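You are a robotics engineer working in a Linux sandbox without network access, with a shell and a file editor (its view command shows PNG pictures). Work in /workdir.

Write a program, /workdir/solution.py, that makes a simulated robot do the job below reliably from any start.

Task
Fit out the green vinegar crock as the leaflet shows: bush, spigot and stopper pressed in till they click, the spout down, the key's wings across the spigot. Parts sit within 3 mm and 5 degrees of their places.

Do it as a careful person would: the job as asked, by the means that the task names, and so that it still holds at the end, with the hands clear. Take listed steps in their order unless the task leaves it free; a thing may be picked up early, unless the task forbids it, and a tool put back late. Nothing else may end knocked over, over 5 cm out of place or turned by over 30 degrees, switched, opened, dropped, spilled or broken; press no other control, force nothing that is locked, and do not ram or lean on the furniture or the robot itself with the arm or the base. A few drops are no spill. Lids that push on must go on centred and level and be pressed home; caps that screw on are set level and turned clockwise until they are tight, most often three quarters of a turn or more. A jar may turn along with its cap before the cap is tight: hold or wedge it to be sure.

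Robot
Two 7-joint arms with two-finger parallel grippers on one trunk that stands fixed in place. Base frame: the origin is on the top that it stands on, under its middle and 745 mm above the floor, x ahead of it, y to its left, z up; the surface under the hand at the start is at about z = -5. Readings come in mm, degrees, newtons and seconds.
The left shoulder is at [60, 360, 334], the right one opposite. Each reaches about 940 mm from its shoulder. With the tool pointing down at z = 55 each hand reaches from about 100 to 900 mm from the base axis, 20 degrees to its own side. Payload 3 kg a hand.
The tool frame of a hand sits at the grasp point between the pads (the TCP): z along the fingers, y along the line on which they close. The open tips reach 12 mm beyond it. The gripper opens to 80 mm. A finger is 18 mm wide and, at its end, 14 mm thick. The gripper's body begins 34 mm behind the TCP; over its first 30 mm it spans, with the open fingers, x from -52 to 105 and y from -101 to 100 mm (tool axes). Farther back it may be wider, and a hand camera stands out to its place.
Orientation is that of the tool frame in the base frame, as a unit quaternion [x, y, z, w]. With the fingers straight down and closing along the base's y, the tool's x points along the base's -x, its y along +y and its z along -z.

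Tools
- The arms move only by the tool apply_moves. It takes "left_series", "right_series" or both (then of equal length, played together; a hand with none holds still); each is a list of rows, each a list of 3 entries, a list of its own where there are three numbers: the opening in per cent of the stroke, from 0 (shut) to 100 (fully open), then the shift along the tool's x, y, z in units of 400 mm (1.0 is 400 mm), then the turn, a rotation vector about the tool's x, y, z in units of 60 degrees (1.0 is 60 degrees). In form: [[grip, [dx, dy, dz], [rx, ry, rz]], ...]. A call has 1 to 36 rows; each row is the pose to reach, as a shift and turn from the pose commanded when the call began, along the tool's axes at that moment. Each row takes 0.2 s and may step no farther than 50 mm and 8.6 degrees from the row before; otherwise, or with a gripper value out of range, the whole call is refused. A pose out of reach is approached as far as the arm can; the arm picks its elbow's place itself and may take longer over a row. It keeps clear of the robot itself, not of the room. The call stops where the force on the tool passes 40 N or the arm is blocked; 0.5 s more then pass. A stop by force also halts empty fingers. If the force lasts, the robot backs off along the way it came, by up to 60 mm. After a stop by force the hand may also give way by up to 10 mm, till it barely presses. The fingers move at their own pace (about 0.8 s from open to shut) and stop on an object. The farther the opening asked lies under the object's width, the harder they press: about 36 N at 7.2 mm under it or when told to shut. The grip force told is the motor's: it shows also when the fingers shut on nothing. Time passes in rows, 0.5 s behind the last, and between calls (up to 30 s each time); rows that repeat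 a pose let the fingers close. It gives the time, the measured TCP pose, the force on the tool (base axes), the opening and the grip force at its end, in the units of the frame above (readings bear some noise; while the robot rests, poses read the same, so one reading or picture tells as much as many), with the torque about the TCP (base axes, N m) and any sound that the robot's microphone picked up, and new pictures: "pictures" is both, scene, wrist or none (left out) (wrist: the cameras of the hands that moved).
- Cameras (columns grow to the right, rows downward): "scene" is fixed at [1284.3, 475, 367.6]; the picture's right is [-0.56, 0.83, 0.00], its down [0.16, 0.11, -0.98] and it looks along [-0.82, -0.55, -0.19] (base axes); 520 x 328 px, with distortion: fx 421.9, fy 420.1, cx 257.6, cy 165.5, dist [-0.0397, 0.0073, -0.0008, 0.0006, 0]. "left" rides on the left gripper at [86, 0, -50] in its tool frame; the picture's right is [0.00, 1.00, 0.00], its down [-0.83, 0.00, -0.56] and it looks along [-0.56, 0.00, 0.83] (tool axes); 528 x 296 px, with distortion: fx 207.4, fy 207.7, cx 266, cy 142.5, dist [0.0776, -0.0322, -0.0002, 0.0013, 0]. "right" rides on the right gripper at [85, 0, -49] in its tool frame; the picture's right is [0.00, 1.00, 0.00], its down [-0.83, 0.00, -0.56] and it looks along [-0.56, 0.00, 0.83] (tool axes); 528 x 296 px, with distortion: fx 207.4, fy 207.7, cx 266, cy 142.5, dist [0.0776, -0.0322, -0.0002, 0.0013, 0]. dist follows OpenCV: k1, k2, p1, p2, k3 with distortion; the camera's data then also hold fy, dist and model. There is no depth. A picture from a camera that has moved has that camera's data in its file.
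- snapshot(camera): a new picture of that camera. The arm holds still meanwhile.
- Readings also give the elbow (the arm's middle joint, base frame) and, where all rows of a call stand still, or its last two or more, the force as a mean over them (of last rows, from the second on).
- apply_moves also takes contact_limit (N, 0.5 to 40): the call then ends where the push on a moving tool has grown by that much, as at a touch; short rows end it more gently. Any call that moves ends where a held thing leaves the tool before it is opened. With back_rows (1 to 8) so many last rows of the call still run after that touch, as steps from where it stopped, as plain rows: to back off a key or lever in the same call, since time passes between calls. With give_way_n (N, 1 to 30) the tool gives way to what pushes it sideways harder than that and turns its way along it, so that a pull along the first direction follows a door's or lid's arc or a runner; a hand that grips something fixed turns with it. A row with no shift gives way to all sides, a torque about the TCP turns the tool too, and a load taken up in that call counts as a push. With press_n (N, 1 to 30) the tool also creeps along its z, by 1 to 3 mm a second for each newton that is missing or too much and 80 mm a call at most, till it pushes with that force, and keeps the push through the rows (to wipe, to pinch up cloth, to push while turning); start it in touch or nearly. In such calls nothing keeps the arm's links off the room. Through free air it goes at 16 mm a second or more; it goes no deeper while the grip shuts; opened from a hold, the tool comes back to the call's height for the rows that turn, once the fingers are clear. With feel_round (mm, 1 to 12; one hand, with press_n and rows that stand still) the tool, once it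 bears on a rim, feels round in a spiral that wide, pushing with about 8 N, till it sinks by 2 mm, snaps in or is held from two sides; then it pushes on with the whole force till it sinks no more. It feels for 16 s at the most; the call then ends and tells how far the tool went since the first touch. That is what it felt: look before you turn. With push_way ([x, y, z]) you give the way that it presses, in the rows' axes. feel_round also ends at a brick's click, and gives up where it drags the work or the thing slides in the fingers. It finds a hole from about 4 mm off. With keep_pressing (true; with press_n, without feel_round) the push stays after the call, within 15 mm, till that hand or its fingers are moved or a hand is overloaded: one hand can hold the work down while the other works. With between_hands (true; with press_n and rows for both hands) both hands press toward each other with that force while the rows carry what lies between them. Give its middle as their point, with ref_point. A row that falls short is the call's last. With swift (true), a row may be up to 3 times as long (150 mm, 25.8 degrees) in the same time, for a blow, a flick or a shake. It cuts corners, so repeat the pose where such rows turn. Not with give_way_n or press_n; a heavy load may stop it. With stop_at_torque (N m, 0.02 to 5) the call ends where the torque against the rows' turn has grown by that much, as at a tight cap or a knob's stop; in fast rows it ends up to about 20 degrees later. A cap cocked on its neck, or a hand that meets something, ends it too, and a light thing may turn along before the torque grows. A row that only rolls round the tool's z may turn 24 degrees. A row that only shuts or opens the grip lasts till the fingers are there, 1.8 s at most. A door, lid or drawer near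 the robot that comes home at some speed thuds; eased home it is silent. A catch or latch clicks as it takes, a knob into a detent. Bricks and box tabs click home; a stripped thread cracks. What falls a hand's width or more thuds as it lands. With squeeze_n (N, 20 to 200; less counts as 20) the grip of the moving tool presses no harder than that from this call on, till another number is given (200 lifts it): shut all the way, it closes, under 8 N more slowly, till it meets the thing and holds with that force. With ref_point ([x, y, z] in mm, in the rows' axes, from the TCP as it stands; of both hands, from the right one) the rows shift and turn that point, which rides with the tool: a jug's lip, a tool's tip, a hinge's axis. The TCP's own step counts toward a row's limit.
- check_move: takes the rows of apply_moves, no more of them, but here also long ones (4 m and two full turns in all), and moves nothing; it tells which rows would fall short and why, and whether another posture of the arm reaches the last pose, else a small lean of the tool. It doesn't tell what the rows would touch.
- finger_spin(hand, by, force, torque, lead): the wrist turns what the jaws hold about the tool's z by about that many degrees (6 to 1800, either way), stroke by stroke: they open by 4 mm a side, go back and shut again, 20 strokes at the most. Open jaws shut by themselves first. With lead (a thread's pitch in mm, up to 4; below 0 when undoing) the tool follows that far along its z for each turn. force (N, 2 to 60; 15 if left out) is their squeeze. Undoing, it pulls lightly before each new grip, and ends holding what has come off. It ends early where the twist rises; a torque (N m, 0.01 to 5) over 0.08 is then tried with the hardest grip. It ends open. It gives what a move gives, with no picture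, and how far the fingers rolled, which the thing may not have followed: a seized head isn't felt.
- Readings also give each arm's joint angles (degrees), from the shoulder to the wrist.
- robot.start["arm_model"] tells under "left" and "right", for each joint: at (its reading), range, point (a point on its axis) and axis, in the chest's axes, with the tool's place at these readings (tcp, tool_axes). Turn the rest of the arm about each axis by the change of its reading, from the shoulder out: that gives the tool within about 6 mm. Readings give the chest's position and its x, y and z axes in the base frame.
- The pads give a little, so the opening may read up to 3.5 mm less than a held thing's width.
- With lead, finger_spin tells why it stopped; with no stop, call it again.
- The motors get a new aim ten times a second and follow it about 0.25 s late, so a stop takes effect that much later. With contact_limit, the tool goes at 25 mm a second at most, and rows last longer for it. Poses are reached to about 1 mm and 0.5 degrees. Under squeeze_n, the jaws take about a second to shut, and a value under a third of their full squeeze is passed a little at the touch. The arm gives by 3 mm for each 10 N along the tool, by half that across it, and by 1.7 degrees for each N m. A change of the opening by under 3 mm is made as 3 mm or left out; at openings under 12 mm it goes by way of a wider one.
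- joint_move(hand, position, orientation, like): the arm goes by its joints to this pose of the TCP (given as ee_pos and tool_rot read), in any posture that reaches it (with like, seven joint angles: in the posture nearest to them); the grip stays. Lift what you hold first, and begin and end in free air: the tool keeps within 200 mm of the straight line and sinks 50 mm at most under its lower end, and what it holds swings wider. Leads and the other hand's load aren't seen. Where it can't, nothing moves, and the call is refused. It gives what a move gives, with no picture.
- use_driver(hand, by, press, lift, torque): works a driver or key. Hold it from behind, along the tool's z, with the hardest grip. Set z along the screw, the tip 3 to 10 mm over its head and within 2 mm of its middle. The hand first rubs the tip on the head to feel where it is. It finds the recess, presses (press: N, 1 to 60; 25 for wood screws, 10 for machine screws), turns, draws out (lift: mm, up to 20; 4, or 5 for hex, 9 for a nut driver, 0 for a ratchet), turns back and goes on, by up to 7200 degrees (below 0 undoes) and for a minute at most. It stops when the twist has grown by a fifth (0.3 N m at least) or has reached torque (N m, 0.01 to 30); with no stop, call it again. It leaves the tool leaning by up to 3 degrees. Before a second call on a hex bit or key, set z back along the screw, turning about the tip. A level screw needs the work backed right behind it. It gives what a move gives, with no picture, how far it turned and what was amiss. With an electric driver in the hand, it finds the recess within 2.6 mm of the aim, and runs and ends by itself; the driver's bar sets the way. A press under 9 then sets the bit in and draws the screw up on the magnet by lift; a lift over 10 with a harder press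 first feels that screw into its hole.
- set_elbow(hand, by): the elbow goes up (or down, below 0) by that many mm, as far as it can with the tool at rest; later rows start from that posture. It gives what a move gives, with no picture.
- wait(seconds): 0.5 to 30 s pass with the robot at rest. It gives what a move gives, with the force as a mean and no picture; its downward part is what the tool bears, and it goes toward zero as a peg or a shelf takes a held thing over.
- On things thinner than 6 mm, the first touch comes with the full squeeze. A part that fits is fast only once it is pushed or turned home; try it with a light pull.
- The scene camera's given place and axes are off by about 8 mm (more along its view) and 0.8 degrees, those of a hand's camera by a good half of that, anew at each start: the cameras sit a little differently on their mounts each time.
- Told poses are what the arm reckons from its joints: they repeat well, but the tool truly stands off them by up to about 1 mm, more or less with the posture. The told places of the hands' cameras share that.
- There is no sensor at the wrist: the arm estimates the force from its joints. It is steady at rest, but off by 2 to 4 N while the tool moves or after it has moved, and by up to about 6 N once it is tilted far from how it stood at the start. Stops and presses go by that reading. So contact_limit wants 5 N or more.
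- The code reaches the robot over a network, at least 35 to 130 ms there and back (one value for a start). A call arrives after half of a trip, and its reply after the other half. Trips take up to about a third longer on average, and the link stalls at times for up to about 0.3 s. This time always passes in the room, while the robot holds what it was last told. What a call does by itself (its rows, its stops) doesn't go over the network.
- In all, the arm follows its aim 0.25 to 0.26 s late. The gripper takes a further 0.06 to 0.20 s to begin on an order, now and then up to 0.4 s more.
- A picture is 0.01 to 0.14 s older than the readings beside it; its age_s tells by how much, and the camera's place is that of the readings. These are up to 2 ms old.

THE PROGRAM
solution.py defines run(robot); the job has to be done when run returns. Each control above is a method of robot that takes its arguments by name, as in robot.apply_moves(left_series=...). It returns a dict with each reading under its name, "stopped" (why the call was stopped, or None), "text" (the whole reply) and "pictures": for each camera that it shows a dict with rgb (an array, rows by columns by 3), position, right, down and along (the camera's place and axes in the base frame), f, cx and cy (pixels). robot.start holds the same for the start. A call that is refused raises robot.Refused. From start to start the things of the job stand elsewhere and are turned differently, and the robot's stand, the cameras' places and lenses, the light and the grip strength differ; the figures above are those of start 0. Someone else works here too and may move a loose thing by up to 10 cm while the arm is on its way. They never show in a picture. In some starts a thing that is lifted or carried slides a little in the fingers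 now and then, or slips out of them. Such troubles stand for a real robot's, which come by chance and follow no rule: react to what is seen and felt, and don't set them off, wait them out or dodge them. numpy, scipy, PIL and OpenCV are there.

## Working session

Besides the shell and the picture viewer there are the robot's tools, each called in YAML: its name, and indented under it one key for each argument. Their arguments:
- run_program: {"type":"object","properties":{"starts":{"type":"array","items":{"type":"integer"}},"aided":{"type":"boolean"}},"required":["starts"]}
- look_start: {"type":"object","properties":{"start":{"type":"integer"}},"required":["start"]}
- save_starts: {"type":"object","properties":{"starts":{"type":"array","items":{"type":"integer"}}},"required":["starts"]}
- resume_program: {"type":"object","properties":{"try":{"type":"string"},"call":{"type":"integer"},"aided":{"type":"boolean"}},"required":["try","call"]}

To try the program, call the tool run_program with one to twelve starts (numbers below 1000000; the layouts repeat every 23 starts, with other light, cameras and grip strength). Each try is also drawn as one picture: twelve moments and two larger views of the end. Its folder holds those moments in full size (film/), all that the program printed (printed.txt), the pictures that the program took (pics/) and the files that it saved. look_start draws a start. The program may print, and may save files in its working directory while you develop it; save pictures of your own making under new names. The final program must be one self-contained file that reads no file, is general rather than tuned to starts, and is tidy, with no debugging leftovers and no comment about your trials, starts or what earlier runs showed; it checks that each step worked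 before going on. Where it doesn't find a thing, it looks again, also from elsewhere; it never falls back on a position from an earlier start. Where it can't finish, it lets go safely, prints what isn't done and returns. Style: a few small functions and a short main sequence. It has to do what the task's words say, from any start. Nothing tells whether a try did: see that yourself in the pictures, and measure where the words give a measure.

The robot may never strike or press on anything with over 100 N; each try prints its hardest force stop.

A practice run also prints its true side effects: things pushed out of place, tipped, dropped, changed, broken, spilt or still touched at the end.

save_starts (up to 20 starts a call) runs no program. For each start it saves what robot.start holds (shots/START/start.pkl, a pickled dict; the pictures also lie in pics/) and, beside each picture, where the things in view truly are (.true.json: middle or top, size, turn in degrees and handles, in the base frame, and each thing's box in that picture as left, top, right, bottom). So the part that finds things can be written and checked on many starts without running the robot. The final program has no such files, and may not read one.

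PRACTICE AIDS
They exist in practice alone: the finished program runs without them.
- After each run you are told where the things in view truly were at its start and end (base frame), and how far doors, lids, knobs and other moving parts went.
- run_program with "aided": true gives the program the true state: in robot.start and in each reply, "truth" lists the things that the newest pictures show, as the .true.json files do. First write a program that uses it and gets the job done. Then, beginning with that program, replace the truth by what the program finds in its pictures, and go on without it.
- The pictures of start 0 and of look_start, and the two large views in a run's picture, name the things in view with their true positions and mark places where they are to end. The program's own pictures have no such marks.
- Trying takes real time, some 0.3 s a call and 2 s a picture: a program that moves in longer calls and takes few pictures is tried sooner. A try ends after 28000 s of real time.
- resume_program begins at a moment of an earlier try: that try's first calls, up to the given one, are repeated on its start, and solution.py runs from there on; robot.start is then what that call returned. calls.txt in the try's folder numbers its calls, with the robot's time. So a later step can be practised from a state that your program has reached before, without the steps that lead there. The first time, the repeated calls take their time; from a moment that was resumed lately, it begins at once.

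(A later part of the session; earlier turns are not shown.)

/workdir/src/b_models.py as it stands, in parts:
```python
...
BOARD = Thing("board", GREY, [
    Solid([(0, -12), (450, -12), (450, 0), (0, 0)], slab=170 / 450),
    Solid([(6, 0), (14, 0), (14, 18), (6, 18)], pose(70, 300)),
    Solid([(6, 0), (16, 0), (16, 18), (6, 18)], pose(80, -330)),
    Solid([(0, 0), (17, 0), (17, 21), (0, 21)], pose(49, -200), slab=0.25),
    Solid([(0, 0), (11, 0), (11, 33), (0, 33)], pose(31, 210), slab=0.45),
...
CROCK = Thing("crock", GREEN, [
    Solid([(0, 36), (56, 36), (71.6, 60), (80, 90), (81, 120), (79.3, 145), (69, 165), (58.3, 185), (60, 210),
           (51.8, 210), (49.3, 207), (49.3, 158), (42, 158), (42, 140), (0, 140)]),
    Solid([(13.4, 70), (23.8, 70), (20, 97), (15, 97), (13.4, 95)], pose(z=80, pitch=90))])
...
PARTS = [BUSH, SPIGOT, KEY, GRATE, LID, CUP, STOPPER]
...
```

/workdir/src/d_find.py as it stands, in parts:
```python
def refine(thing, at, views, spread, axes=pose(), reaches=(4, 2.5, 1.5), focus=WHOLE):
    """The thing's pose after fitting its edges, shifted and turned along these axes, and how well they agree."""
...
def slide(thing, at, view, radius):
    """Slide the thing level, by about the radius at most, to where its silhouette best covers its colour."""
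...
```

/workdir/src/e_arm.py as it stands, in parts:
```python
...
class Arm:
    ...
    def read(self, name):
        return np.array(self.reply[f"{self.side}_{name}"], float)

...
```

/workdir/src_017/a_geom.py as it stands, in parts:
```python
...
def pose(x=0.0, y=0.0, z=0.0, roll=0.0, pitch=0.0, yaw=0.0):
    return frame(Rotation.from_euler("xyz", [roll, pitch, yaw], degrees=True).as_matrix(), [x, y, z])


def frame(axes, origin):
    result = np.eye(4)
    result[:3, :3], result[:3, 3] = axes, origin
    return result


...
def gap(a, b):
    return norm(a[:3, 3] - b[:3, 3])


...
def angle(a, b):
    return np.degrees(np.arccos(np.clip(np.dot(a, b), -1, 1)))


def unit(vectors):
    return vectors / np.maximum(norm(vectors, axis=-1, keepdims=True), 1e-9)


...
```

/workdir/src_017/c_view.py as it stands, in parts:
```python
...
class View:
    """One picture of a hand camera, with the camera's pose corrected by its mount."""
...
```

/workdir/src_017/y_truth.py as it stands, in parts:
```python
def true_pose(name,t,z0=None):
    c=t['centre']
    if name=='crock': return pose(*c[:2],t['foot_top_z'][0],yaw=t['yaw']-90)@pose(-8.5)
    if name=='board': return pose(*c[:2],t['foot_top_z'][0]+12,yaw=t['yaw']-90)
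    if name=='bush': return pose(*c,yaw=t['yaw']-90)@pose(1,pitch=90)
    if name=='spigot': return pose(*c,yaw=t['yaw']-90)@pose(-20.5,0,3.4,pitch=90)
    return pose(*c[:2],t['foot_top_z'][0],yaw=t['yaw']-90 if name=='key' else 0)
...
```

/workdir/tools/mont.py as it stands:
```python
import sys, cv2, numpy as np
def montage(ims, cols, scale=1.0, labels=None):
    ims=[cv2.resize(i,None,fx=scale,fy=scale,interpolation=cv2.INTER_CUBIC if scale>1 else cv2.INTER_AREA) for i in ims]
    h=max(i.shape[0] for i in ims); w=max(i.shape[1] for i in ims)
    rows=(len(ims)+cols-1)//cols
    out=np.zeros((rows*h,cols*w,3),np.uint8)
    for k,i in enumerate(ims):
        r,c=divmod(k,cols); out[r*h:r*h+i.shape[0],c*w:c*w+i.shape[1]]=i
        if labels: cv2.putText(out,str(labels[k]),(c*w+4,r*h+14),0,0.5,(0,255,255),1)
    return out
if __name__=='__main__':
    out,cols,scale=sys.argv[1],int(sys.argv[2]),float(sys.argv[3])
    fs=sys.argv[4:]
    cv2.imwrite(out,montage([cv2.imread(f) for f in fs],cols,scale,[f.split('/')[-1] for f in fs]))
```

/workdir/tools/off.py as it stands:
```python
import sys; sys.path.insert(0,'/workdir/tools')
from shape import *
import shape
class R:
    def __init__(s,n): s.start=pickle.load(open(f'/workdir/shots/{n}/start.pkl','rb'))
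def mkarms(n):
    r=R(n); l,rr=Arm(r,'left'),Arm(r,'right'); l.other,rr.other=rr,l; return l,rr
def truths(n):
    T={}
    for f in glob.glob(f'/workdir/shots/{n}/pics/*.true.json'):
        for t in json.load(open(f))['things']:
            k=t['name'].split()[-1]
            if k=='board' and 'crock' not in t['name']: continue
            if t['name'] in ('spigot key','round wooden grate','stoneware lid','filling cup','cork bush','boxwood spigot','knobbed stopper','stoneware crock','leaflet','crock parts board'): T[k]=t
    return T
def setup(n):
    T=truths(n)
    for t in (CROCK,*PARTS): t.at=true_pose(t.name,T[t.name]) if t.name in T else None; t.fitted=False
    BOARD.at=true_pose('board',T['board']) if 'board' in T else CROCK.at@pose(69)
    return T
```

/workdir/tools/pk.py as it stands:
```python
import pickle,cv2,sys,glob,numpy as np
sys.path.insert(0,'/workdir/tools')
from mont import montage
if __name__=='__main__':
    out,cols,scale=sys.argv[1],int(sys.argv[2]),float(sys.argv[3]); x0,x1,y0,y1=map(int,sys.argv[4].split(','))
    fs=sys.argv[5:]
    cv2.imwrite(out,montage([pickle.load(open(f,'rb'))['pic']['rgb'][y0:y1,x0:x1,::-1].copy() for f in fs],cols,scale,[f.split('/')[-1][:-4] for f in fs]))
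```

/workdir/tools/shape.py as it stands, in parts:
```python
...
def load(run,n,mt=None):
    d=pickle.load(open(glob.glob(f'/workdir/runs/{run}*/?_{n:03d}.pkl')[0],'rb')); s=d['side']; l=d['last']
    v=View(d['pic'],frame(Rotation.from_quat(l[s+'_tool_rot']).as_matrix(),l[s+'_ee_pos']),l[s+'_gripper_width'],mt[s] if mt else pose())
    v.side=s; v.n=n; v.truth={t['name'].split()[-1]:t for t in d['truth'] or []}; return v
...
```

run_program:
  starts: [1,2,4,5,6,9,10,12]
  aided: true

```text
start 1: the program ran to its end; ended at 88 s after 32 calls; force stops 0; side effects: none; picture: runs/022_start1/film.png
truly, at the start (base frame, mm): spigot key middle [590.0, 340.0, 27.0], turned 74.0 degrees; round wooden grate middle [508.0, -417.0, 31.0], turned 69.0 degrees; stoneware lid middle [468.0, 340.0, 25.0], turned 82.0 degrees; filling cup middle [619.0, -313.0, 37.0], turned 158.0 degrees; cork bush middle [560.0, -253.0, 28.0], turned 83.0 degrees; boxwood spigot middle [622.0, 153.0, 34.0], turned 83.0 degrees; knobbed stopper middle [465.0, 93.0, 24.0], turned 118.0 degrees; stoneware crock middle [469.0, -39.0, 110.0], turned 83.0 degrees; crock parts board middle [529.0, -47.0, 16.0], turned 83.0 degrees
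truly, at the end (base frame, mm): spigot key middle [590.0, 340.0, 27.0], turned 74.0 degrees; round wooden grate middle [508.0, -417.0, 31.0], turned 69.0 degrees; stoneware lid middle [468.0, 340.0, 25.0], turned 82.0 degrees; filling cup middle [619.0, -313.0, 37.0], turned 158.0 degrees; cork bush middle [560.0, -253.0, 28.0], turned 83.0 degrees; boxwood spigot middle [622.0, 153.0, 34.0], turned 83.0 degrees; knobbed stopper middle [465.0, 93.0, 24.0], turned 118.0 degrees; crock parts board middle [529.0, -47.0, 16.0], turned 83.0 degrees; stoneware crock middle [469.0, -39.0, 110.0], turned 83.0 degrees
track:463 < pick:784 < make_room:965 < run:974 Trouble('the cup is no longer where it was')

start 2: the program ran to its end; ended at 293 s after 150 calls; force stops 0; side effects: none; picture: runs/022_start2/film.png
truly, at the start (base frame, mm): spigot key middle [703.0, 221.0, 32.0], turned 36.0 degrees; round wooden grate middle [298.0, -404.0, 36.0], turned 151.0 degrees; stoneware lid middle [580.0, 283.0, 30.0], turned -126.0 degrees; filling cup middle [568.0, -386.0, 42.0], turned 22.0 degrees; cork bush middle [527.0, -267.0, 32.0], turned 78.0 degrees; boxwood spigot middle [620.0, 132.0, 39.0], turned 78.0 degrees; knobbed stopper middle [410.0, 133.0, 29.0], turned -89.0 degrees; leaflet middle [280.0, 243.0, 131.0], turned 80.0 degrees; stoneware crock middle [453.0, -47.0, 115.0], turned 78.0 degrees
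truly, at the end (base frame, mm): spigot key middle [703.0, 221.0, 32.0], turned 36.0 degrees; round wooden grate middle [298.0, -404.0, 36.0], turned 151.0 degrees; stoneware lid middle [580.0, 282.0, 30.0], turned -126.0 degrees; filling cup middle [545.0, -474.0, 42.0], turned 51.0 degrees; cork bush middle [539.0, -68.0, 90.0], turned 77.0 degrees; boxwood spigot middle [576.0, -77.0, 87.0], turned 77.0 degrees; knobbed stopper middle [411.0, 133.0, 29.0], turned -89.0 degrees; red tape gun middle [522.0, 297.0, -181.0], turned 168.0 degrees; crock parts board middle [512.0, -60.0, 21.0], turned 78.0 degrees; tape gun board middle [522.0, 306.0, -216.0], turned 78.0 degrees; stoneware crock middle [454.0, -48.0, 115.0], turned 77.0 degrees; brown carton right bottom flap middle [554.0, 44.0, -217.0], turned to -0.0 degrees (shut 90.0, open 0.0); brown carton back bottom flap middle [551.0, 9.0, -211.0], turned to 0.0 degrees (shut 90.0, open 0.0); leaflet middle [280.0, 243.0, 131.0], turned 80.0 degrees
truly, parts that move: brown carton left bottom flap turns from 90 (shut) to 0 (open) degrees: 0 at the start, 0 to 0 on the way, 0 at the end; brown carton front bottom flap turns from 90 (shut) to 0 (open) degrees: 0 at the start, 0 to 0 on the way, 0 at the end; brown carton back bottom flap turns from 90 (shut) to 0 (open) degrees: 0 at the start, 0 to 0 on the way, 0 at the end; brown carton right bottom flap turns from 90 (shut) to 0 (open) degrees: -0 at the start, -0 to -0 on the way, -0 at the end
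track:463 < pick:789 < run:977 Trouble('the key is no longer where it was')

start 4: the program ran to its end; ended at 636 s after 335 calls; force stops 0; side effects: none; picture: runs/022_start4/film.png
truly, at the start (base frame, mm): spigot key middle [558.0, 337.0, 31.0], turned -153.0 degrees; round wooden grate middle [136.0, -98.0, 35.0], turned 59.0 degrees; stoneware lid middle [684.0, 281.0, 29.0], turned -135.0 degrees; filling cup middle [210.0, -184.0, 41.0], turned -34.0 degrees; cork bush middle [333.0, -154.0, 31.0], turned 42.0 degrees; boxwood spigot middle [644.0, 113.0, 37.0], turned 42.0 degrees; knobbed stopper middle [452.0, 223.0, 27.0], turned -116.0 degrees; leaflet middle [392.0, 465.0, 129.0], turned 38.0 degrees; stoneware crock middle [403.0, 67.0, 114.0], turned 42.0 degrees; crock parts board middle [443.0, 22.0, 19.0], turned 42.0 degrees
truly, at the end (base frame, mm): spigot key middle [493.0, -32.0, 103.0], turned -138.0 degrees; stoneware lid middle [399.0, 75.0, 230.0], turned 28.0 degrees; filling cup middle [399.0, 76.0, 252.0], turned 128.0 degrees; cork bush middle [463.0, 2.0, 89.0], turned 42.0 degrees; boxwood spigot middle [488.0, -26.0, 85.0], turned 42.0 degrees; knobbed stopper middle [399.0, 76.0, 288.0], turned -104.0 degrees; leaflet middle [392.0, 465.0, 129.0], turned 38.0 degrees
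truly, parts that move: brown carton left bottom flap turns from 90 (shut) to 0 (open) degrees: 0 at the start, 0 to 0 on the way, 0 at the end; brown carton front bottom flap turns from 90 (shut) to 0 (open) degrees: 0 at the start, 0 to 0 on the way, 0 at the end; brown carton back bottom flap turns from 90 (shut) to 0 (open) degrees: 0 at the start, 0 to 0 on the way, 0 at the end

start 5: the program ran to its end; ended at 431 s after 216 calls; force stops 0; side effects: none; picture: runs/022_start5/film.png
truly, at the start (base frame, mm): spigot key middle [697.0, 156.0, 33.0], turned -12.0 degrees; stoneware lid middle [821.0, 194.0, 31.0], turned 132.0 degrees; filling cup middle [298.0, -307.0, 43.0], turned -143.0 degrees; cork bush middle [334.0, -159.0, 33.0], turned 39.0 degrees; boxwood spigot middle [658.0, 93.0, 40.0], turned 39.0 degrees; knobbed stopper middle [549.0, 156.0, 30.0], turned 49.0 degrees; leaflet middle [476.0, 470.0, 132.0], turned 49.0 degrees; stoneware crock middle [415.0, 59.0, 116.0], turned 39.0 degrees; crock parts board middle [453.0, 12.0, 22.0], turned 39.0 degrees
truly, at the end (base frame, mm): spigot key middle [499.0, -45.0, 105.0], turned -141.0 degrees; round wooden grate middle [138.0, -152.0, 37.0], turned -157.0 degrees; stoneware lid middle [821.0, 193.0, 31.0], turned 132.0 degrees; filling cup middle [298.0, -307.0, 43.0], turned -143.0 degrees; cork bush middle [470.0, -10.0, 91.0], turned 39.0 degrees; boxwood spigot middle [494.0, -39.0, 88.0], turned 39.0 degrees; knobbed stopper middle [550.0, 156.0, 30.0], turned 49.0 degrees; stoneware crock middle [415.0, 59.0, 116.0], turned 39.0 degrees
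reach:601 < travel:675 < pick:782 < run:977 Trouble('the left hand fell short')

start 6: the program ran to its end; ended at 201 s after 90 calls; force stops 0; side effects: none; picture: runs/022_start6/film.png
truly, at the start (base frame, mm): spigot key middle [607.0, 220.0, 25.0], turned -122.0 degrees; round wooden grate middle [304.0, -288.0, 29.0], turned 173.0 degrees; stoneware lid middle [674.0, 372.0, 23.0], turned -166.0 degrees; filling cup middle [113.0, -44.0, 35.0], turned -90.0 degrees; cork bush middle [332.0, -139.0, 25.0], turned 44.0 degrees; boxwood spigot middle [632.0, 139.0, 32.0], turned 44.0 degrees; knobbed stopper middle [516.0, 260.0, 22.0], turned -153.0 degrees; leaflet middle [396.0, 476.0, 124.0], turned 47.0 degrees; stoneware crock middle [393.0, 84.0, 108.0], turned 44.0 degrees; crock parts board middle [435.0, 41.0, 14.0], turned 44.0 degrees
truly, at the end (base frame, mm): spigot key middle [607.0, 220.0, 25.0], turned -122.0 degrees; round wooden grate middle [304.0, -288.0, 29.0], turned 173.0 degrees; stoneware lid middle [675.0, 372.0, 23.0], turned -166.0 degrees; cork bush middle [454.0, 21.0, 83.0], turned 44.0 degrees; boxwood spigot middle [632.0, 139.0, 32.0], turned 44.0 degrees; knobbed stopper middle [517.0, 260.0, 22.0], turned -153.0 degrees; crock parts board middle [436.0, 41.0, 14.0], turned 44.0 degrees; stoneware crock middle [394.0, 84.0, 108.0], turned 44.0 degrees; leaflet middle [396.0, 476.0, 124.0], turned 47.0 degrees
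track:463 < pick:789 < run:977 Trouble('the spigot is no longer where it was')

start 9: the program ran to its end; ended at 298 s after 140 calls; force stops 0; side effects: crock key is still touched; picture: runs/022_start9/film.png
truly, at the start (base frame, mm): spigot key middle [446.0, 245.0, 26.0], turned 128.0 degrees; round wooden grate middle [569.0, -336.0, 30.0], turned -10.0 degrees; stoneware lid middle [522.0, 353.0, 24.0], turned -173.0 degrees; filling cup middle [239.0, -388.0, 36.0], turned 99.0 degrees; cork bush middle [491.0, -285.0, 26.0], turned 76.0 degrees; boxwood spigot middle [603.0, 110.0, 32.0], turned 76.0 degrees; knobbed stopper middle [474.0, 130.0, 22.0], turned -169.0 degrees; stoneware crock middle [427.0, -62.0, 109.0], turned 76.0 degrees; crock parts board middle [486.0, -77.0, 14.0], turned 76.0 degrees; leaflet middle [245.0, 299.0, 124.0], turned 82.0 degrees
truly, at the end (base frame, mm): spigot key middle [557.0, -94.0, 166.0], turned 75.0 degrees; round wooden grate middle [569.0, -337.0, 30.0], turned -10.0 degrees; stoneware lid middle [522.0, 353.0, 24.0], turned -173.0 degrees; filling cup middle [239.0, -389.0, 36.0], turned 99.0 degrees; cork bush middle [513.0, -83.0, 84.0], turned 76.0 degrees; boxwood spigot middle [549.0, -92.0, 80.0], turned 76.0 degrees; knobbed stopper middle [475.0, 130.0, 22.0], turned -169.0 degrees; stoneware crock middle [427.0, -63.0, 109.0], turned 76.0 degrees; crock parts board middle [486.0, -78.0, 14.0], turned 76.0 degrees
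reach:601 < travel:675 < steady_crock:858 < insert:941 < run:977 Trouble('the right hand fell short')

start 10: the program ran to its end; ended at 318 s after 153 calls; force stops 0; side effects: crock is still touched; crock key is still touched; picture: runs/022_start10/film.png
truly, at the start (base frame, mm): spigot key middle [462.0, 87.0, 30.0], turned 168.0 degrees; round wooden grate middle [434.0, -630.0, 34.0], turned -94.0 degrees; stoneware lid middle [488.0, 215.0, 28.0], turned -116.0 degrees; filling cup middle [583.0, -626.0, 40.0], turned -20.0 degrees; cork bush middle [564.0, -405.0, 30.0], turned 88.0 degrees; boxwood spigot middle [589.0, 4.0, 37.0], turned 88.0 degrees; knobbed stopper middle [386.0, -16.0, 26.0], turned -41.0 degrees; stoneware crock middle [454.0, -201.0, 113.0], turned 88.0 degrees; crock parts board middle [514.0, -203.0, 18.0], turned 88.0 degrees
truly, at the end (base frame, mm): spigot key middle [585.0, -203.0, 169.0], turned -93.0 degrees; round wooden grate middle [434.0, -630.0, 34.0], turned -94.0 degrees; stoneware lid middle [488.0, 215.0, 28.0], turned -116.0 degrees; filling cup middle [583.0, -626.0, 40.0], turned -20.0 degrees; cork bush middle [544.0, -193.0, 88.0], turned 94.0 degrees; boxwood spigot middle [581.0, -190.0, 85.0], turned 94.0 degrees; knobbed stopper middle [386.0, -16.0, 26.0], turned -41.0 degrees; stoneware crock middle [456.0, -198.0, 113.0], turned 94.0 degrees; crock parts board middle [514.0, -203.0, 18.0], turned 88.0 degrees; leaflet middle [210.0, 46.0, 129.0], turned 93.0 degrees
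aim:881 < insert:943 < run:977 Trouble('the spigot is no longer where it was')

start 12: the program ran to its end; ended at 310 s after 142 calls; force stops 0; side effects: none; picture: runs/022_start12/film.png
truly, at the start (base frame, mm): spigot key middle [703.0, 177.0, 24.0], turned -99.0 degrees; round wooden grate middle [387.0, -326.0, 28.0], turned 119.0 degrees; stoneware lid middle [543.0, 241.0, 22.0], turned -104.0 degrees; filling cup middle [373.0, -453.0, 34.0], turned -17.0 degrees; cork bush middle [505.0, -266.0, 25.0], turned 78.0 degrees; boxwood spigot middle [599.0, 133.0, 31.0], turned 78.0 degrees; knobbed stopper middle [356.0, -159.0, 21.0], turned -39.0 degrees; stoneware crock middle [431.0, -47.0, 107.0], turned 78.0 degrees; crock parts board middle [491.0, -59.0, 13.0], turned 78.0 degrees; leaflet middle [243.0, 262.0, 123.0], turned 78.0 degrees
truly, at the end (base frame, mm): spigot key middle [703.0, 177.0, 24.0], turned -99.0 degrees; round wooden grate middle [387.0, -326.0, 28.0], turned 119.0 degrees; stoneware lid middle [542.0, 241.0, 22.0], turned -104.0 degrees; filling cup middle [373.0, -453.0, 34.0], turned -17.0 degrees; cork bush middle [515.0, -66.0, 82.0], turned 77.0 degrees; boxwood spigot middle [554.0, -75.0, 78.0], turned 77.0 degrees; knobbed stopper middle [355.0, -159.0, 21.0], turned -39.0 degrees; crock parts board middle [490.0, -59.0, 13.0], turned 78.0 degrees; stoneware crock middle [430.0, -47.0, 107.0], turned 77.0 degrees; brown carton back bottom flap middle [530.0, 9.0, -219.0], turned to 0.0 degrees (shut 90.0, open 0.0); brown carton front bottom flap middle [498.0, -137.0, -228.0], turned to 0.0 degrees (shut 90.0, open 0.0); brown carton left bottom flap middle [487.0, -171.0, -221.0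], turned to 0.0 degrees (shut 90.0, open 0.0)
truly, parts that move: brown carton left bottom flap turns from 90 (shut) to 0 (open) degrees: 0 at the start, 0 to 0 on the way, 0 at the end; brown carton front bottom flap turns from 90 (shut) to 0 (open) degrees: 0 at the start, 0 to 0 on the way, 0 at the end; brown carton back bottom flap turns from 90 (shut) to 0 (open) degrees: 0 at the start, 0 to 0 on the way, 0 at the end
track:463 < pick:784 < run:977 Trouble('the spigot is no longer where it was')
```

```bash
cd /workdir; for s in 1 2 5 6 9 10 12; do echo "--- $s"; grep -h MOVED runs/022_start$s/log.txt | head -4; ./lg 022_start$s '.' 215 | tail -5; done
```

```text
--- 1
30 right {} t=86.9 p=[619.4, -312.1, 142.1] F=[-0.5, -0.9, -0.5] w=80.0/0.0 q=[-21, 20, 26, 125, -15, 37, -105] 
31 right {} t=88.0 p=[620.6, -310.0, 142.2] F=[0.2, -0.7, -0.1] w=80.0/0.1 q=[-21, 21, 26, 124, -14, 38, -105] 
32 snapshot right {camera: right} 
# track cup 0.5 0.28
# find cup 0.69
--- 2
# hover key err [-1.9 1. 1.4] yaw 0.3 tilt 0
149 left {} t=293.2 p=[701.0, 222.9, 88.5] F=[0.3, 0.5, 1.4] w=62.0/0.1 q=[-14, 38, 25, 114, 0, 18, -50] 
150 snapshot left {camera: left} 
# track key 0.06 0.57
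# find key 0.3
--- 5
# MOVED grate [85.0, -100.0, 37.0] -> [109.0, -124.0, 37.0] yaw -154.0->-156.0 tilt 0
# MOVED grate [109.0, -124.0, 37.0] -> [124.0, -138.0, 37.0] yaw -156.0->-156.0 tilt 0
# MOVED grate [124.0, -138.0, 37.0] -> [138.0, -152.0, 37.0] yaw -156.0->-157.0 tilt 0
# hover grate err [-17.9 17.1 0.5] tilt 0
# plan grate 131.24 left 15.0
# travel left 7 11.88
# MOVED grate [124.0, -138.0, 37.0] -> [138.0, -152.0, 37.0] yaw -156.0->-157.0 tilt 0
216 left {} t=430.9 p=[99.3, -115.0, 286.1] F=[1.3, -0.6, 0.5] w=80.0/0.0 q=[20, -7, 59, 128, 21, 68, -142] left hand out of reach, approached as far as the arm can: row 11 (row 11: the arm would meet the other arm;
--- 6
# hover spigot err [ 2.2 -1.3 1.2] yaw -0.6 tilt 90
89 right {} t=200.5 p=[640.7, 131.0, 78.9] F=[-0.9, 0.2, -1.6] w=49.0/0.1 q=[15, 66, 34, 62, -7, 61, -98] 
90 snapshot right {camera: right} 
# track spigot 0.79 0.36
# find spigot 0.67
--- 9
138 left {} t=290.7 p=[448.8, 246.6, 91.7] F=[-0.5, 0.2, -0.6] w=38.1/27.2 q=[0, 11, 12, 146, 21, 39, -148] 
# travel left 1 45.11
139 left {} t=294.2 p=[559.6, -95.0, 181.5] F=[-0.6, 1.1, -0.1] w=38.1/26.9 q=[26, 45, 20, 75, -5, 80, -150] 
# travel right 7 1.03
140 right {} t=297.5 p=[470.4, -233.4, 428.8] F=[0.8, 0.0, -1.6] w=39.8/0.0 q=[-31, -39, 41, 133, 18, 70, 12] right hand out of reach, approached as far as the arm can: row 11 (row 11: the arm would meet the other a
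--- 10
# MOVED crock [454.0, -202.0, 113.0] -> [456.0, -198.0, 113.0] yaw 91.0->94.0 tilt 90
153 right {} t=318.4 p=[587.3, -203.4, 185.1] F=[1.4, 0.5, 1.8] w=38.0/43.2 q=[-22, 27, 40, 110, -11, 69, -154] 
# held aim [-0.82 0.01 0.8 ] [ 0.01 -0.55 0.05] 0.59
# held aim [-1.14 0.23 1.34] [ 0.06 -0.03 -0.19] 0.69
# in hand key err [ 1.9 -0.4 1.2] yaw 0.5 tilt 0
# aim spigot err [ -1.5 -11.5 0.2] yaw -5.7 tilt 90 0.2 [0.15 0.8 0. ]
--- 12
140 left {} t=308.6 p=[657.7, 17.2, 111.4] F=[-0.2, 1.9, -0.5] w=80.1/0.0 q=[10, 49, 27, 82, -27, 65, -9] 
141 left {} t=309.5 p=[656.6, 16.9, 112.1] F=[0.4, 1.6, -1.2] w=80.1/0.0 q=[10, 48, 27, 82, -27, 65, -9] 
142 snapshot left {camera: left} 
# track spigot 0.02 0.1
# find spigot 0.74
```

```bash
cd /workdir && for s in 2 4 5 6 9 10 12; do echo -n "$s: "; grep -hE 'CHECK (near|before)' runs/022_start$s/log.txt | sed -E 's/# CHECK //; s/ err//; s/ +/ /g; s/before [a-z]+/->/; s/near //; s/ yaw / y/; s/ tilt / t/' | tr '\n' ' '; echo; done
```

```text
2: cup [-0.5 -1.5 1.4] t0 bush [-0.2 -0.1 1.4] y-0.3 t90 -> [-1. -0.6 0.8] y0.3 t90 spigot [ 0.4 -0.5 1. ] y0.3 t90 -> [-0.3 0.1 1.4] y0.1 t90 
4: bush [-1.2 1. 0.2] y-0.2 t90 -> [-0.5 1.4 0.6] y0.1 t90 spigot [-0.6 0.8 0.8] y-0.6 t90 -> [-1.2 1.1 0.9] y0.1 t90 key [-0.5 0.4 0.2] y-0.3 t0 -> [-0.8 0.1 0.2] y0.0 t0 key [-1.1 1.4 -0.4] y0.3 t0 grate [-0.4 0.5 0.2] t0 -> [-0.4 0.2 0.9] t0 lid [0.3 0.5 0.2] t0 -> [-0.7 -1.3 1.3] t0 cup [-0.1 1. 0.2] t0 -> [-0.8 -0.7 -0.4] t1 stopper [-0.1 0.8 0.7] t0 -> [-0.4 -0.1 0.8] t1 
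5: bush [ 0.3 -0.6 0.5] y0.0 t90 -> [ 0.3 -0.5 0.6] y-0.0 t90 spigot [-0.1 -0.5 0.1] y0.0 t90 -> [-0.3 -0.4 0.7] y-0.2 t90 key [-0.3 0.6 0.5] y2.1 t0 -> [ 0.3 -1.3 0.8] y1.2 t0 key [ 0.7 -0.6 0.6] y1.6 t0 
6: bush [-0.9 -0.9 1.6] y-0.0 t90 -> [-0.5 -0.5 0.6] y0.9 t91 
9: bush [3.3 0. 0.7] y-0.9 t90 -> [2.9 0.3 0.8] y-0.3 t90 spigot [1.5 0.6 1.3] y-0.8 t90 -> [2.8 0.2 0.5] y-0.6 t90 key [2.1 2.4 0.7] y0.4 t0 
10: bush [-0.2 -0.7 0.6] y-0.2 t90 -> [ 0.1 -0.3 0.3] y0.5 t90 spigot [ 0.5 -0.5 0.2] y-0.8 t90 -> [1. 0.5 0.1] y-0.3 t90 key [-0.1 -2.1 0.6] y-0.4 t0 
12: bush [ 0.3 -0.2 0.1] y-0.2 t90 -> [ 0.1 -0.7 0.4] y-0.9 t91 spigot [0.1 0.3 0.7] y-0.1 t90 -> [-0.1 -0.7 0.9] y0.6 t90 
```

```bash
cd /workdir && python3 tools/pk.py f1 2 1.2 0,528,0,296 runs/022_start1/r_032.pkl runs/022_start2/l_150.pkl runs/022_start6/r_090.pkl runs/022_start12/l_142.pkl; ./lg 022_start12 '.' 150 | sed -n '/before spigot/,/plan/p' | sed -E 's/ q=\[[^]]*\]//; s/ t=[0-9.]*//'; ./lg 022_start10 '.' 150 | sed -n '/in hand key/,$p' | sed -E 's/ t=[0-9.]*//' | head -16
```

```text
# before spigot err [-0.1 -0.7 0.9] yaw 0.6 tilt 90
104 left {contact_limit: 7} p=[584.1, -81.4, 85.7] F=[0.6, 2.6, -0.6] w=24.9/28.3 stopped in row 7: TOUCH
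# short [21.01 0.15 0.3 ] [ 0.04 2.67 -0.6 ]
105 left {press_n: 8, feel_round: 4} p=[562.3, -78.9, 88.7] F=[11.6, 3.9, -13.3] w=24.9/29.0 the left tool w
106 left {contact_limit: 7} p=[562.4, -77.5, 88.9] F=[4.1, 1.0, -3.6] w=24.9/28.0 stopped in row 2: TOUCH
# short [-1.03 -0.58 3.5 ] [ 3.8 1.84 -3.6 ]
107 right {} p=[409.4, -97.6, 205.7] F=[0.1, 1.0, 1.2] w=11.4/28.3 
108 right {} p=[409.9, -97.6, 205.6] F=[-0.7, -1.0, 6.8] w=11.4/28.1 
109 right {} p=[409.7, -97.6, 205.6] F=[0.7, -2.2, 10.4] w=11.4/28.1 
110 right {} p=[409.7, -97.6, 205.6] F=[0.9, -2.9, 12.6] w=11.4/28.0 
111 right {} p=[410.1, -97.7, 205.4] F=[0.0, -4.5, 18.2] w=11.4/28.0 
# press 22 2.3 5
112 left {} p=[562.5, -77.0, 88.5] F=[9.3, -0.4, -7.9] w=24.9/28.3 
113 left {} p=[562.4, -76.7, 88.8] F=[12.3, -2.0, -6.9] w=24.9/28.1 
114 left {} p=[562.3, -76.5, 89.0] F=[14.3, -2.2, -7.1] w=24.9/27.9 
115 left {} p=[562.3, -75.5, 89.6] F=[17.3, -2.9, -6.9] w=24.9/28.2 
116 left {} p=[562.2, -75.1, 89.7] F=[19.9, -3.5, -5.8] w=24.9/28.2 
117 left {} p=[561.8, -74.8, 90.2] F=[23.4, -3.1, -7.0] w=24.9/27.8 
118 left {} p=[561.5, -73.4, 90.8] F=[24.7, -3.5, -7.6] w=24.9/28.2 
# press 33 7.62 7
119 left {} p=[561.9, -73.8, 89.4] F=[18.4, -0.4, -6.3] w=24.9/27.8 
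120 left {} p=[561.9, -74.5, 88.8] F=[11.0, 2.3, -5.8] w=24.9/28.1 
121 left {} p=[562.4, -74.8, 88.0] F=[5.3, 3.9, -4.7] w=24.9/28.0 
122 left {} p=[562.4, -75.2, 87.9] F=[3.4, 4.0, -5.2] w=24.9/28.3 
# press 2 -0.98 4
# short -1.47 
123 right {} p=[410.0, -97.1, 205.3] F=[0.9, 0.2, 10.4] w=11.4/27.6 
124 right {} p=[409.4, -97.1, 205.4] F=[1.8, 2.4, 1.9] w=11.4/27.7 
125 right {} p=[408.9, -97.0, 205.4] F=[1.9, 3.2, -0.4] w=11.4/28.0 
# press 0 -1.1 3
126 left {} p=[561.9, -76.0, 88.0] F=[0.3, 2.2, 0.8] w=41.1/0.1 
127 left {} p=[572.8, -79.7, 144.9] F=[0.9, 1.6, -0.5] w=41.1/0.0 
128 left {} p=[573.0, -79.9, 145.3] F=[0.7, 1.0, -0.2] w=80.1/0.0 
129 snapshot left {camera: left} 
# after crock err [ 0.4 -2.7 1.1] yaw 0.9 tilt 90
# nominal spigot err [-1.4 1. 4. ] yaw 1.2 tilt 92
# seated [-0.03 -0.77 3.01] [ 0.24 -0.01 -1.47] 0.4
# travel left 1 48.09
130 left {} p=[439.2, 575.5, 430.2] F=[-0.6, -0.3, -1.4] w=80.1/0.1 
131 right {} p=[409.0, -97.4, 205.1] F=[0.1, 1.5, -1.2] w=27.3/0.0 
132 right {} p=[408.5, -97.1, 260.5] F=[0.4, 1.3, -0.7] w=27.3/0.0 
133 right {} p=[408.6, -97.1, 260.3] F=[0.3, 1.2, -0.5] w=80.1/0.0 
# plan spigot 172.44 right 50.0
# in hand key err [-0.5 -2.2 0.6] yaw -0.4 tilt 0
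142 right {} p=[461.0, 84.2, 96.1] F=[-0.2, 0.4, 0.7] w=38.0/42.5 q=[19, 30, 26, 128, -5, 8, -32] 
# travel right 3 36.19
143 right {} p=[587.1, -202.9, 185.0] F=[0.9, 1.3, 1.5] w=38.0/43.4 q=[-22, 27, 40, 110, -11, 69, -154] 
# travel left 7 16.09
144 left {} p=[446.8, -142.8, 254.8] F=[0.2, 1.3, 2.0] w=40.0/0.1 q=[17, 18, 42, 116, -55, 45, 91] 
145 left {} p=[447.9, -142.3, 255.3] F=[0.7, 0.0, 1.8] w=40.0/0.1 q=[17, 18, 41, 116, -56, 44, 93] 
146 snapshot left {camera: left} 
# track crock 0.71 0.36
# rim crock err [-4.9 -0.2 0.6] yaw -3.4 tilt 90
147 left {contact_limit: 8} p=[448.0, -143.1, 211.4] F=[1.4, 1.1, 1.7] w=40.0/0.1 q=[20, 23, 38, 116, -62, 43, 97] 
# MOVED crock [454.0, -202.0, 113.0] -> [456.0, -198.0, 113.0] yaw 91.0->94.0 tilt 90
148 left {squeeze_n: 60} p=[447.9, -144.8, 212.0] F=[2.1, -3.4, 3.0] w=11.1/43.1 q=[20, 23, 38, 116, -62, 42, 97] 
149 right {} p=[585.7, -232.6, 185.0] F=[0.2, 1.6, 1.4] w=38.0/42.8 q=[-25, 25, 40, 112, -10, 69, -157] 
150 snapshot right {camera: right} 
151 right {} p=[588.2, -172.8, 184.6] F=[0.5, 0.3, 1.1] w=38.0/43.6 q=[-19, 29, 41, 107, -11, 70, -151] Traceback (most recent call last):
  File "/workdir/tools/pk.py", line 7, in <module>
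    cv2.imwrite(out,montage([pickle.load(open(f,'rb'))['pic']['rgb'][y0:y1,x0:x1,::-1].copy() for f in fs],cols,scale,[f.split('/')[-1][:-4] for f in fs]))
    ~~~~~~~~~~~^^^^^^^^^^^^^^^^^^^^^^^^^^^^^^^^^^^^^^^^^^^^^^^^^^^^^^^^^^^^^^^^^^^^^^^^^^^^^^^^^^^^^^^^^^^^^^^^^^^^^^^^^^^^^^^^^^^^^^^^^^^^^^^^^^^^^^^^^^^^
cv2.error: OpenCV(4.12.0) /io/opencv/modules/imgcodecs/src/loadsave.cpp:1051: error: (-2:Unspecified error) could not find a writer for the specified extension in function 'imwrite_'
```

View /workdir/v/f1.png

```text
The path /workdir/v/f1.png does not exist. Please provide a valid path.
```

```bash
cd /workdir && python3 tools/pk.py v/f1.png 2 1.2 0,528,0,296 runs/022_start1/r_032.pkl runs/022_start2/l_150.pkl runs/022_start6/r_090.pkl runs/022_start12/l_142.pkl; grep -h '^105 ' runs/022_start12/log.txt | cut -c150-700; grep -hE 'CHECK (rim|after|aim|close)' runs/022_start10/log.txt; cat tools/shape.py | head -50
```

```text
q=[10, 62, 44, 71, -27, 82, -139] the left tool went since the first touch: [-2.4, -2.0, 2.5]
# CHECK close crock err [-0.9 -0.3  0.6] yaw -0.4 tilt 90 0.75
# CHECK rim crock err [-3.2  0.2  0.6] yaw -0.4 tilt 90
# CHECK aim crock err [-0.8  0.4  0.6] yaw -1.4 tilt 90 0.63 [-0.97  0.66 -0.  ]
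# CHECK after crock err [-0.1  0.6  0.6] yaw -1.4 tilt 90
# CHECK rim crock err [-4.8  1.8  0.6] yaw -1.4 tilt 90
# CHECK aim bush err [2.4 0.5 0.6] yaw -3.4 tilt 90 0.67 [ 3.06  4.67 -0.  ]
# CHECK after crock err [-0.6  4.7  0.6] yaw -3.4 tilt 90
# CHECK rim crock err [-4.9 -0.2  0.6] yaw -3.4 tilt 90
# CHECK aim spigot err [ -1.5 -11.5   0.2] yaw -5.7 tilt 90 0.2 [0.15 0.8  0.  ]
import sys,pickle,glob; sys.path.insert(0,'/workdir/tools')
from mont import montage
note=print
for f in ('a_geom','b_models','c_view','d_find','e_arm','f_task','y_truth'): exec(open(f'/workdir/src/{f}.py').read())
def mount(x): return frame(Rotation.from_rotvec(x[3:],degrees=True).as_matrix(),x[:3])
def oldview(n,x,run='005_start2'):
    d=pickle.load(open(f'/workdir/runs/{run}/{n}.pkl','rb')); return View(d['pic'],frame(d['pose'][1],d['pose'][0]),80,mount(np.array(x)))
def draw(v,items,size=330,pad=8):
    P=[]
    for model,at in items:
        p,a=outline(model,at,v.eye,[i for i in items if i[0] is not model]); P.append(v.project(apply(at,p)))
    lo=P[0].min(0).clip(0,[528,296]); hi=P[0].max(0).clip(0,[528,296]); c=(lo+hi)/2; h=(hi-lo).max()/2+pad; s=size/2/h
    M=np.array([[s,0,size/2-s*c[0]],[0,s,size/2-s*c[1]]])
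    im=cv2.warpAffine(np.ascontiguousarray(v.lens['rgb'][:,:,::-1]),M,(size,size),flags=cv2.INTER_CUBIC); im=(255*(im/255.)**0.7).astype(np.uint8)
    for q in np.concatenate(P): cv2.circle(im,tuple(int(t) for t in np.round((q.clip(-999,999)@M[:,:2].T+M[:,2])*8)),6,(255,0,255),-1,cv2.LINE_AA,3)
    return im
def shapefit(build,par,views,free,reaches=(5,3,2,1.5,1.5),prior=3):
    """build(par)->(model, pose or list of poses per view)"""
    par=dict(par)
    for reach in reaches:
        def ed(par):
            m,at=build(par); E=np.concatenate([s.edges for s in m]); return m,(at if isinstance(at,list) else [at]*len(views)),E
        m,ats,E=ed(par); D=[]
        for k in free:
            for e in (1e-3,-1e-3,1e-5):
                m2,a2,E2=ed({**par,k:par[k]+e})
                if len(E2)==len(E): break
            D.append((a2,E2,e))
        from scipy.spatial import cKDTree
        tree=cKDTree(E[:,0]); J=[];r=[];w=[]
        for i,v in enumerate(views):
            at=ats[i]; p,a=outline(m,at,v.eye); idx=tree.query(p)[1]; W=apply(at,p); px=v.project(W); n=v.across(W,a@at[:3,:3].T)
            off,cl=v.edges_near(px,n,reach); r.append(off); w.append(cl)
            J.append(np.array([((v.project(apply(a2[i],E2[idx,0]))-px)*n).sum(1)/e for a2,E2,e in D]).T)
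        J=np.concatenate(J);r=np.concatenate(r);w=np.concatenate(w)
        s=least_squares(lambda x:np.r_[w*(J@x-r),x/prior],np.zeros(len(free)),loss='cauchy',f_scale=reach/3)
        for k,d in zip(free,s.x): par[k]+=d
    print({k:round(float(par[k]),1) for k in free},'med',np.median(abs(r[w>0.5])).round(2))
    return par
def load(run,n,mt=None):
    d=pickle.load(open(glob.glob(f'/workdir/runs/{run}*/?_{n:03d}.pkl')[0],'rb')); s=d['side']; l=d['last']
    v=View(d['pic'],frame(Rotation.from_quat(l[s+'_tool_rot']).as_matrix(),l[s+'_ee_pos']),l[s+'_gripper_width'],mt[s] if mt else pose())
    v.side=s; v.n=n; v.truth={t['name'].split()[-1]:t for t in d['truth'] or []}; return v
import json
def startview(s,h):
    d=pickle.load(open(f'/workdir/shots/{s}/start.pkl','rb')); a=(d['pictures'][h],frame(Rotation.from_quat(d[h+'_tool_rot']).as_matrix(),d[h+'_ee_pos']),d[h+'_gripper_width'])
    v=View(*a,find_mount([a])); v.truth={t['name'].split()[-1]:t for t in json.load(open(f'/workdir/shots/{s}/pics/000_{h}.true.json'))['things']}; return v
np.set_printoptions(suppress=True,precision=2,linewidth=200)
```

View /workdir/v/f1.png

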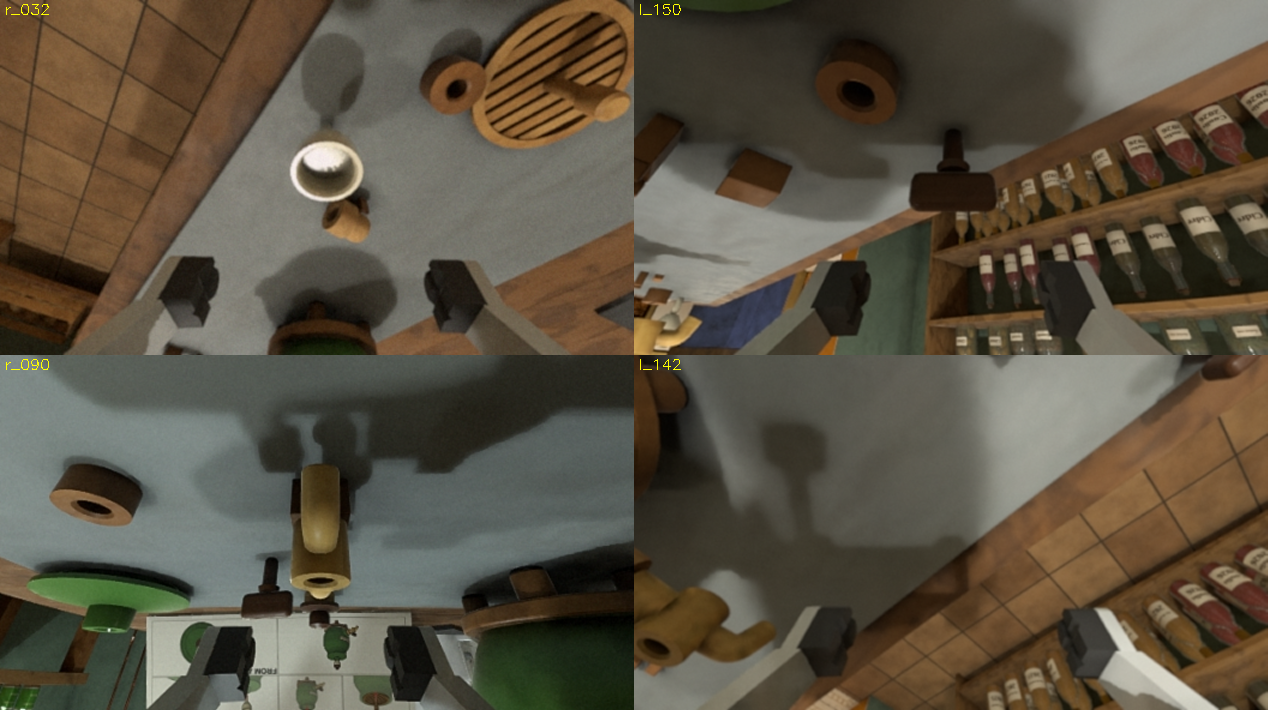

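```bash
cd /workdir && cat >> tools/off.py <<'EOF'
THINGS={t.name:t for t in (BOARD,CROCK,*PARTS)}
NAMES=('spigot key','round wooden grate','stoneware lid','filling cup','cork bush','boxwood spigot','knobbed stopper','stoneware crock','crock parts board')
def snap(f,state=True,mask=True):
    """view of a pickled snapshot; restores the program's state at that moment"""
    if not f.endswith('.pkl'): r,n=f.split(':'); f=glob.glob(f'/workdir/runs/{r}/?_{int(n):03d}.pkl')[0]
    d=pickle.load(open(f,'rb')); s=d['side']; l=d['last']; st=d['state']
    if state:
        for k,a in st['at'].items(): THINGS[k].at=a
        for p in PARTS: p.started=p.fitted=p.name in st['started']
    ld=THINGS.get(st['load'])
    v=View(d['pic'],frame(Rotation.from_quat(l[s+'_tool_rot']).as_matrix(),l[s+'_ee_pos']),l[s+'_gripper_width'],pose() if st['mount'] is None else st['mount'],ld if mask else None,st['hold'])
    v.side=s; v.n=int(f[-7:-4]); v.truth={t['name'].split()[-1]:t for t in d['truth'] or [] if t['name'] in NAMES}; v.ld=ld; v.hold=st['hold']; v.mount=st['mount']; v.f=f; v.last=l; return v
def snaps(run): return sorted(glob.glob(f'/workdir/runs/{run}/?_*.pkl'),key=lambda f:f[-7:])
EOF
cat > tools/tr.py <<'EOF'
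import sys,glob,pickle
run,name=sys.argv[1:3]; last=None
for f in sorted(glob.glob(f'/workdir/runs/{run}/?_*.pkl'),key=lambda f:f[-7:]):
    d=pickle.load(open(f,'rb'))
    for t in d['truth'] or []:
        if t['name'].endswith(name):
            c=(t['centre'],t['yaw'],t['tilt'])
            if c!=last: print(f[-9:-4],d['last']['t'],*c,end=' | ')
            last=c
print()
EOF
python3 tools/tr.py 022_start10 'stoneware crock'; python3 tools/tr.py 022_start5 grate; ./lg 022_start10 'squeeze' 150 | grep left; ./lg 022_start5 '.' 130 | sed -n '/===== grate/,$p' | grep -v MOVED
```

```text
l_003 3.5 [454.0, -201.0, 113.0] 88.0 90 | r_046 119.9 [453.0, -201.0, 113.0] 89.0 90 | r_094 210.7 [454.0, -202.0, 113.0] 91.0 90 | r_150 315.9 [456.0, -198.0, 113.0] 94.0 90 | 
l_003 3.3 [85.0, -100.0, 37.0] -154.0 0 | l_215 425.4 [124.0, -138.0, 37.0] -156.0 0 | 
44 left {squeeze_n: 60} t=118.8 p=[446.5, -146.8, 210.5] F=[-1.2, 1.2, 2.8] w=11.2/43.3 q=[19, 28, 38, 105, -21, 54, 62] 
92 left {squeeze_n: 60} t=209.5 p=[472.6, -156.2, 209.9] F=[-1.8, -1.4, 3.3] w=10.5/42.8 q=[20, 24, 31, 117, -59, 21, 65] 
148 left {squeeze_n: 60} t=314.8 p=[447.9, -144.8, 212.0] F=[2.1, -3.4, 3.0] w=11.1/43.1 q=[20, 23, 38, 116, -62, 42, 97] 
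# ===== grate
# plan grate 142.44 left 20.0
# travel left 7 11.49
213 left {} t=422.8 p=[152.3, -92.7, 202.7] F=[1.7, -0.9, -0.3] w=80.0/0.0 q=[24, 2, 50, 136, 17, 53, -116] 
214 left {} t=425.4 p=[85.8, -101.3, 130.1] F=[1.2, -0.1, 0.4] w=80.0/0.1 q=[29, 19, 52, 136, 1, 45, -129] 
215 snapshot left {camera: left} 
# track grate 0.68 0.22
# find grate 0.96
# hover grate err [-17.9 17.1 0.5] tilt 0
# plan grate 131.24 left 15.0
# travel left 7 11.88
216 left {} t=430.9 p=[99.3, -115.0, 286.1] F=[1.3, -0.6, 0.5] w=80.0/0.0 q=[20, -7, 59, 128, 21, 68, -142] left hand out of reach
```

```bash
cd /workdir && cat >> tools/off.py <<'EOF'
import re
def events(runs,pat):
    """(run, match, numbers of the preceding snapshots)"""
    for run in runs:
        ns=[]
        for l in open(f'/workdir/runs/{run}/log.txt'):
            if re.match(r'\d+ snapshot',l): ns.append(int(l.split()[0]))
            m=re.match(pat,l)
            if m: yield run,m,ns[:]
def allruns(*pre): return [p.split('/')[-1] for q in pre for p in sorted(glob.glob(f'/workdir/runs/{q}*'))]
EOF
cat > /tmp/t.py <<'EOF'
exec(open('/workdir/tools/off.py').read())
rng=np.random.default_rng(0); P={}
for run,m,ns in events(allruns('021','022'),r'# track (?!crock)(\w+)'):
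    v=snap(f'{run}:{ns[-1]}'); t=THINGS[m[1]]
    if t.name not in v.truth: continue
    tp=true_pose(t.name,v.truth[t.name])
    def sc(at0):
        cover,at=slide(t,at0,v,10)
        at,agree=max((refine(t,s,[v],[3,3,0,0,0,5]) for s in (at0,at)),key=lambda t:t[1])
        return round(slide(t,at,v,0)[0],2),round(float(agree),2)
    at0=t.at if gap(t.at,tp)<8 else tp
    if angle(unit(at0[:3,3]-v.eye),v.at[:3,2])>40: continue
    p=sc(at0); N=[]
    for k in range(4):
        a=rng.uniform(0,6.3); r=rng.uniform(30,80); N.append(sc(pose(r*np.cos(a),r*np.sin(a))@at0))
    P.setdefault(t.name,[[],[]]); P[t.name][0].append(p); P[t.name][1]+=N
for k,(p,n) in P.items():
    print(k,len(p),'pos',sorted(p,key=sum)[:6],'\n    neg',sorted(n,key=sum)[::-1][:6])
EOF
OMP_NUM_THREADS=1 python3 /tmp/t.py
```

```text
Traceback (most recent call last):
  File "/tmp/t.py", line 4, in <module>
    v=snap(f'{run}:{ns[-1]}'); t=THINGS[m[1]]
  File "<string>", line 26, in snap
KeyError: 'state'
```

```bash
cd /workdir && sed -i "s/allruns('021','022')/allruns('022')/" /tmp/t.py && OMP_NUM_THREADS=1 python3 /tmp/t.py
```

```text
cup 5 pos [(0.48, 0.28), (0.71, 0.64), (0.7, 0.69), (0.8, 0.65), (0.82, 0.66)] 
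    neg [(0.28, 0.16), (0.21, 0.1), (0.16, 0.08), (0.09, 0.1), (-0.06, 0.24), (0.05, 0.1)]
bush 14 pos [(0.5, 0.66), (0.64, 0.79), (0.85, 0.73), (0.72, 0.86), (0.74, 0.85), (0.86, 0.76)] 
    neg [(0.5, 0.22), (0.26, 0.14), (0.29, 0.11), (0.19, 0.15), (0.22, 0.1), (0.23, 0.09)]
spigot 15 pos [(0.58, 0.3), (0.79, 0.36), (0.81, 0.55), (0.77, 0.63), (0.76, 0.66), (0.76, 0.66)] 
    neg [(0.54, 0.27), (0.27, 0.34), (0.29, 0.3), (0.35, 0.19), (0.25, 0.28), (0.29, 0.22)]
key 14 pos [(0.05, 0.57), (0.08, 0.71), (0.09, 0.76), (0.19, 0.68), (0.13, 0.77), (0.33, 0.69)] 
    neg [(0.29, 0.34), (0.23, 0.18), (0.18, 0.23), (0.27, 0.13), (0.13, 0.2), (0.13, 0.19)]
grate 3 pos [(0.64, 0.16), (0.87, 0.47), (0.88, 0.53)] 
    neg [(0.78, 0.37), (0.39, 0.26), (0.43, 0.15), (0.34, 0.21), (0.39, 0.15), (0.32, 0.2)]
lid 2 pos [(0.75, 0.48), (0.7, 0.58)] 
    neg [(0.48, 0.11), (0.46, 0.12), (0.41, 0.11), (0.38, 0.06), (0.21, 0.06), (0.22, 0.03)]
stopper 2 pos [(0.57, 0.81), (0.64, 0.76)] 
    neg [(0.27, 0.03), (0.1, 0.1), (0.05, 0.08), (-0.0, 0.07), (-0.0, 0.01), (0.0, 0.01)]
```

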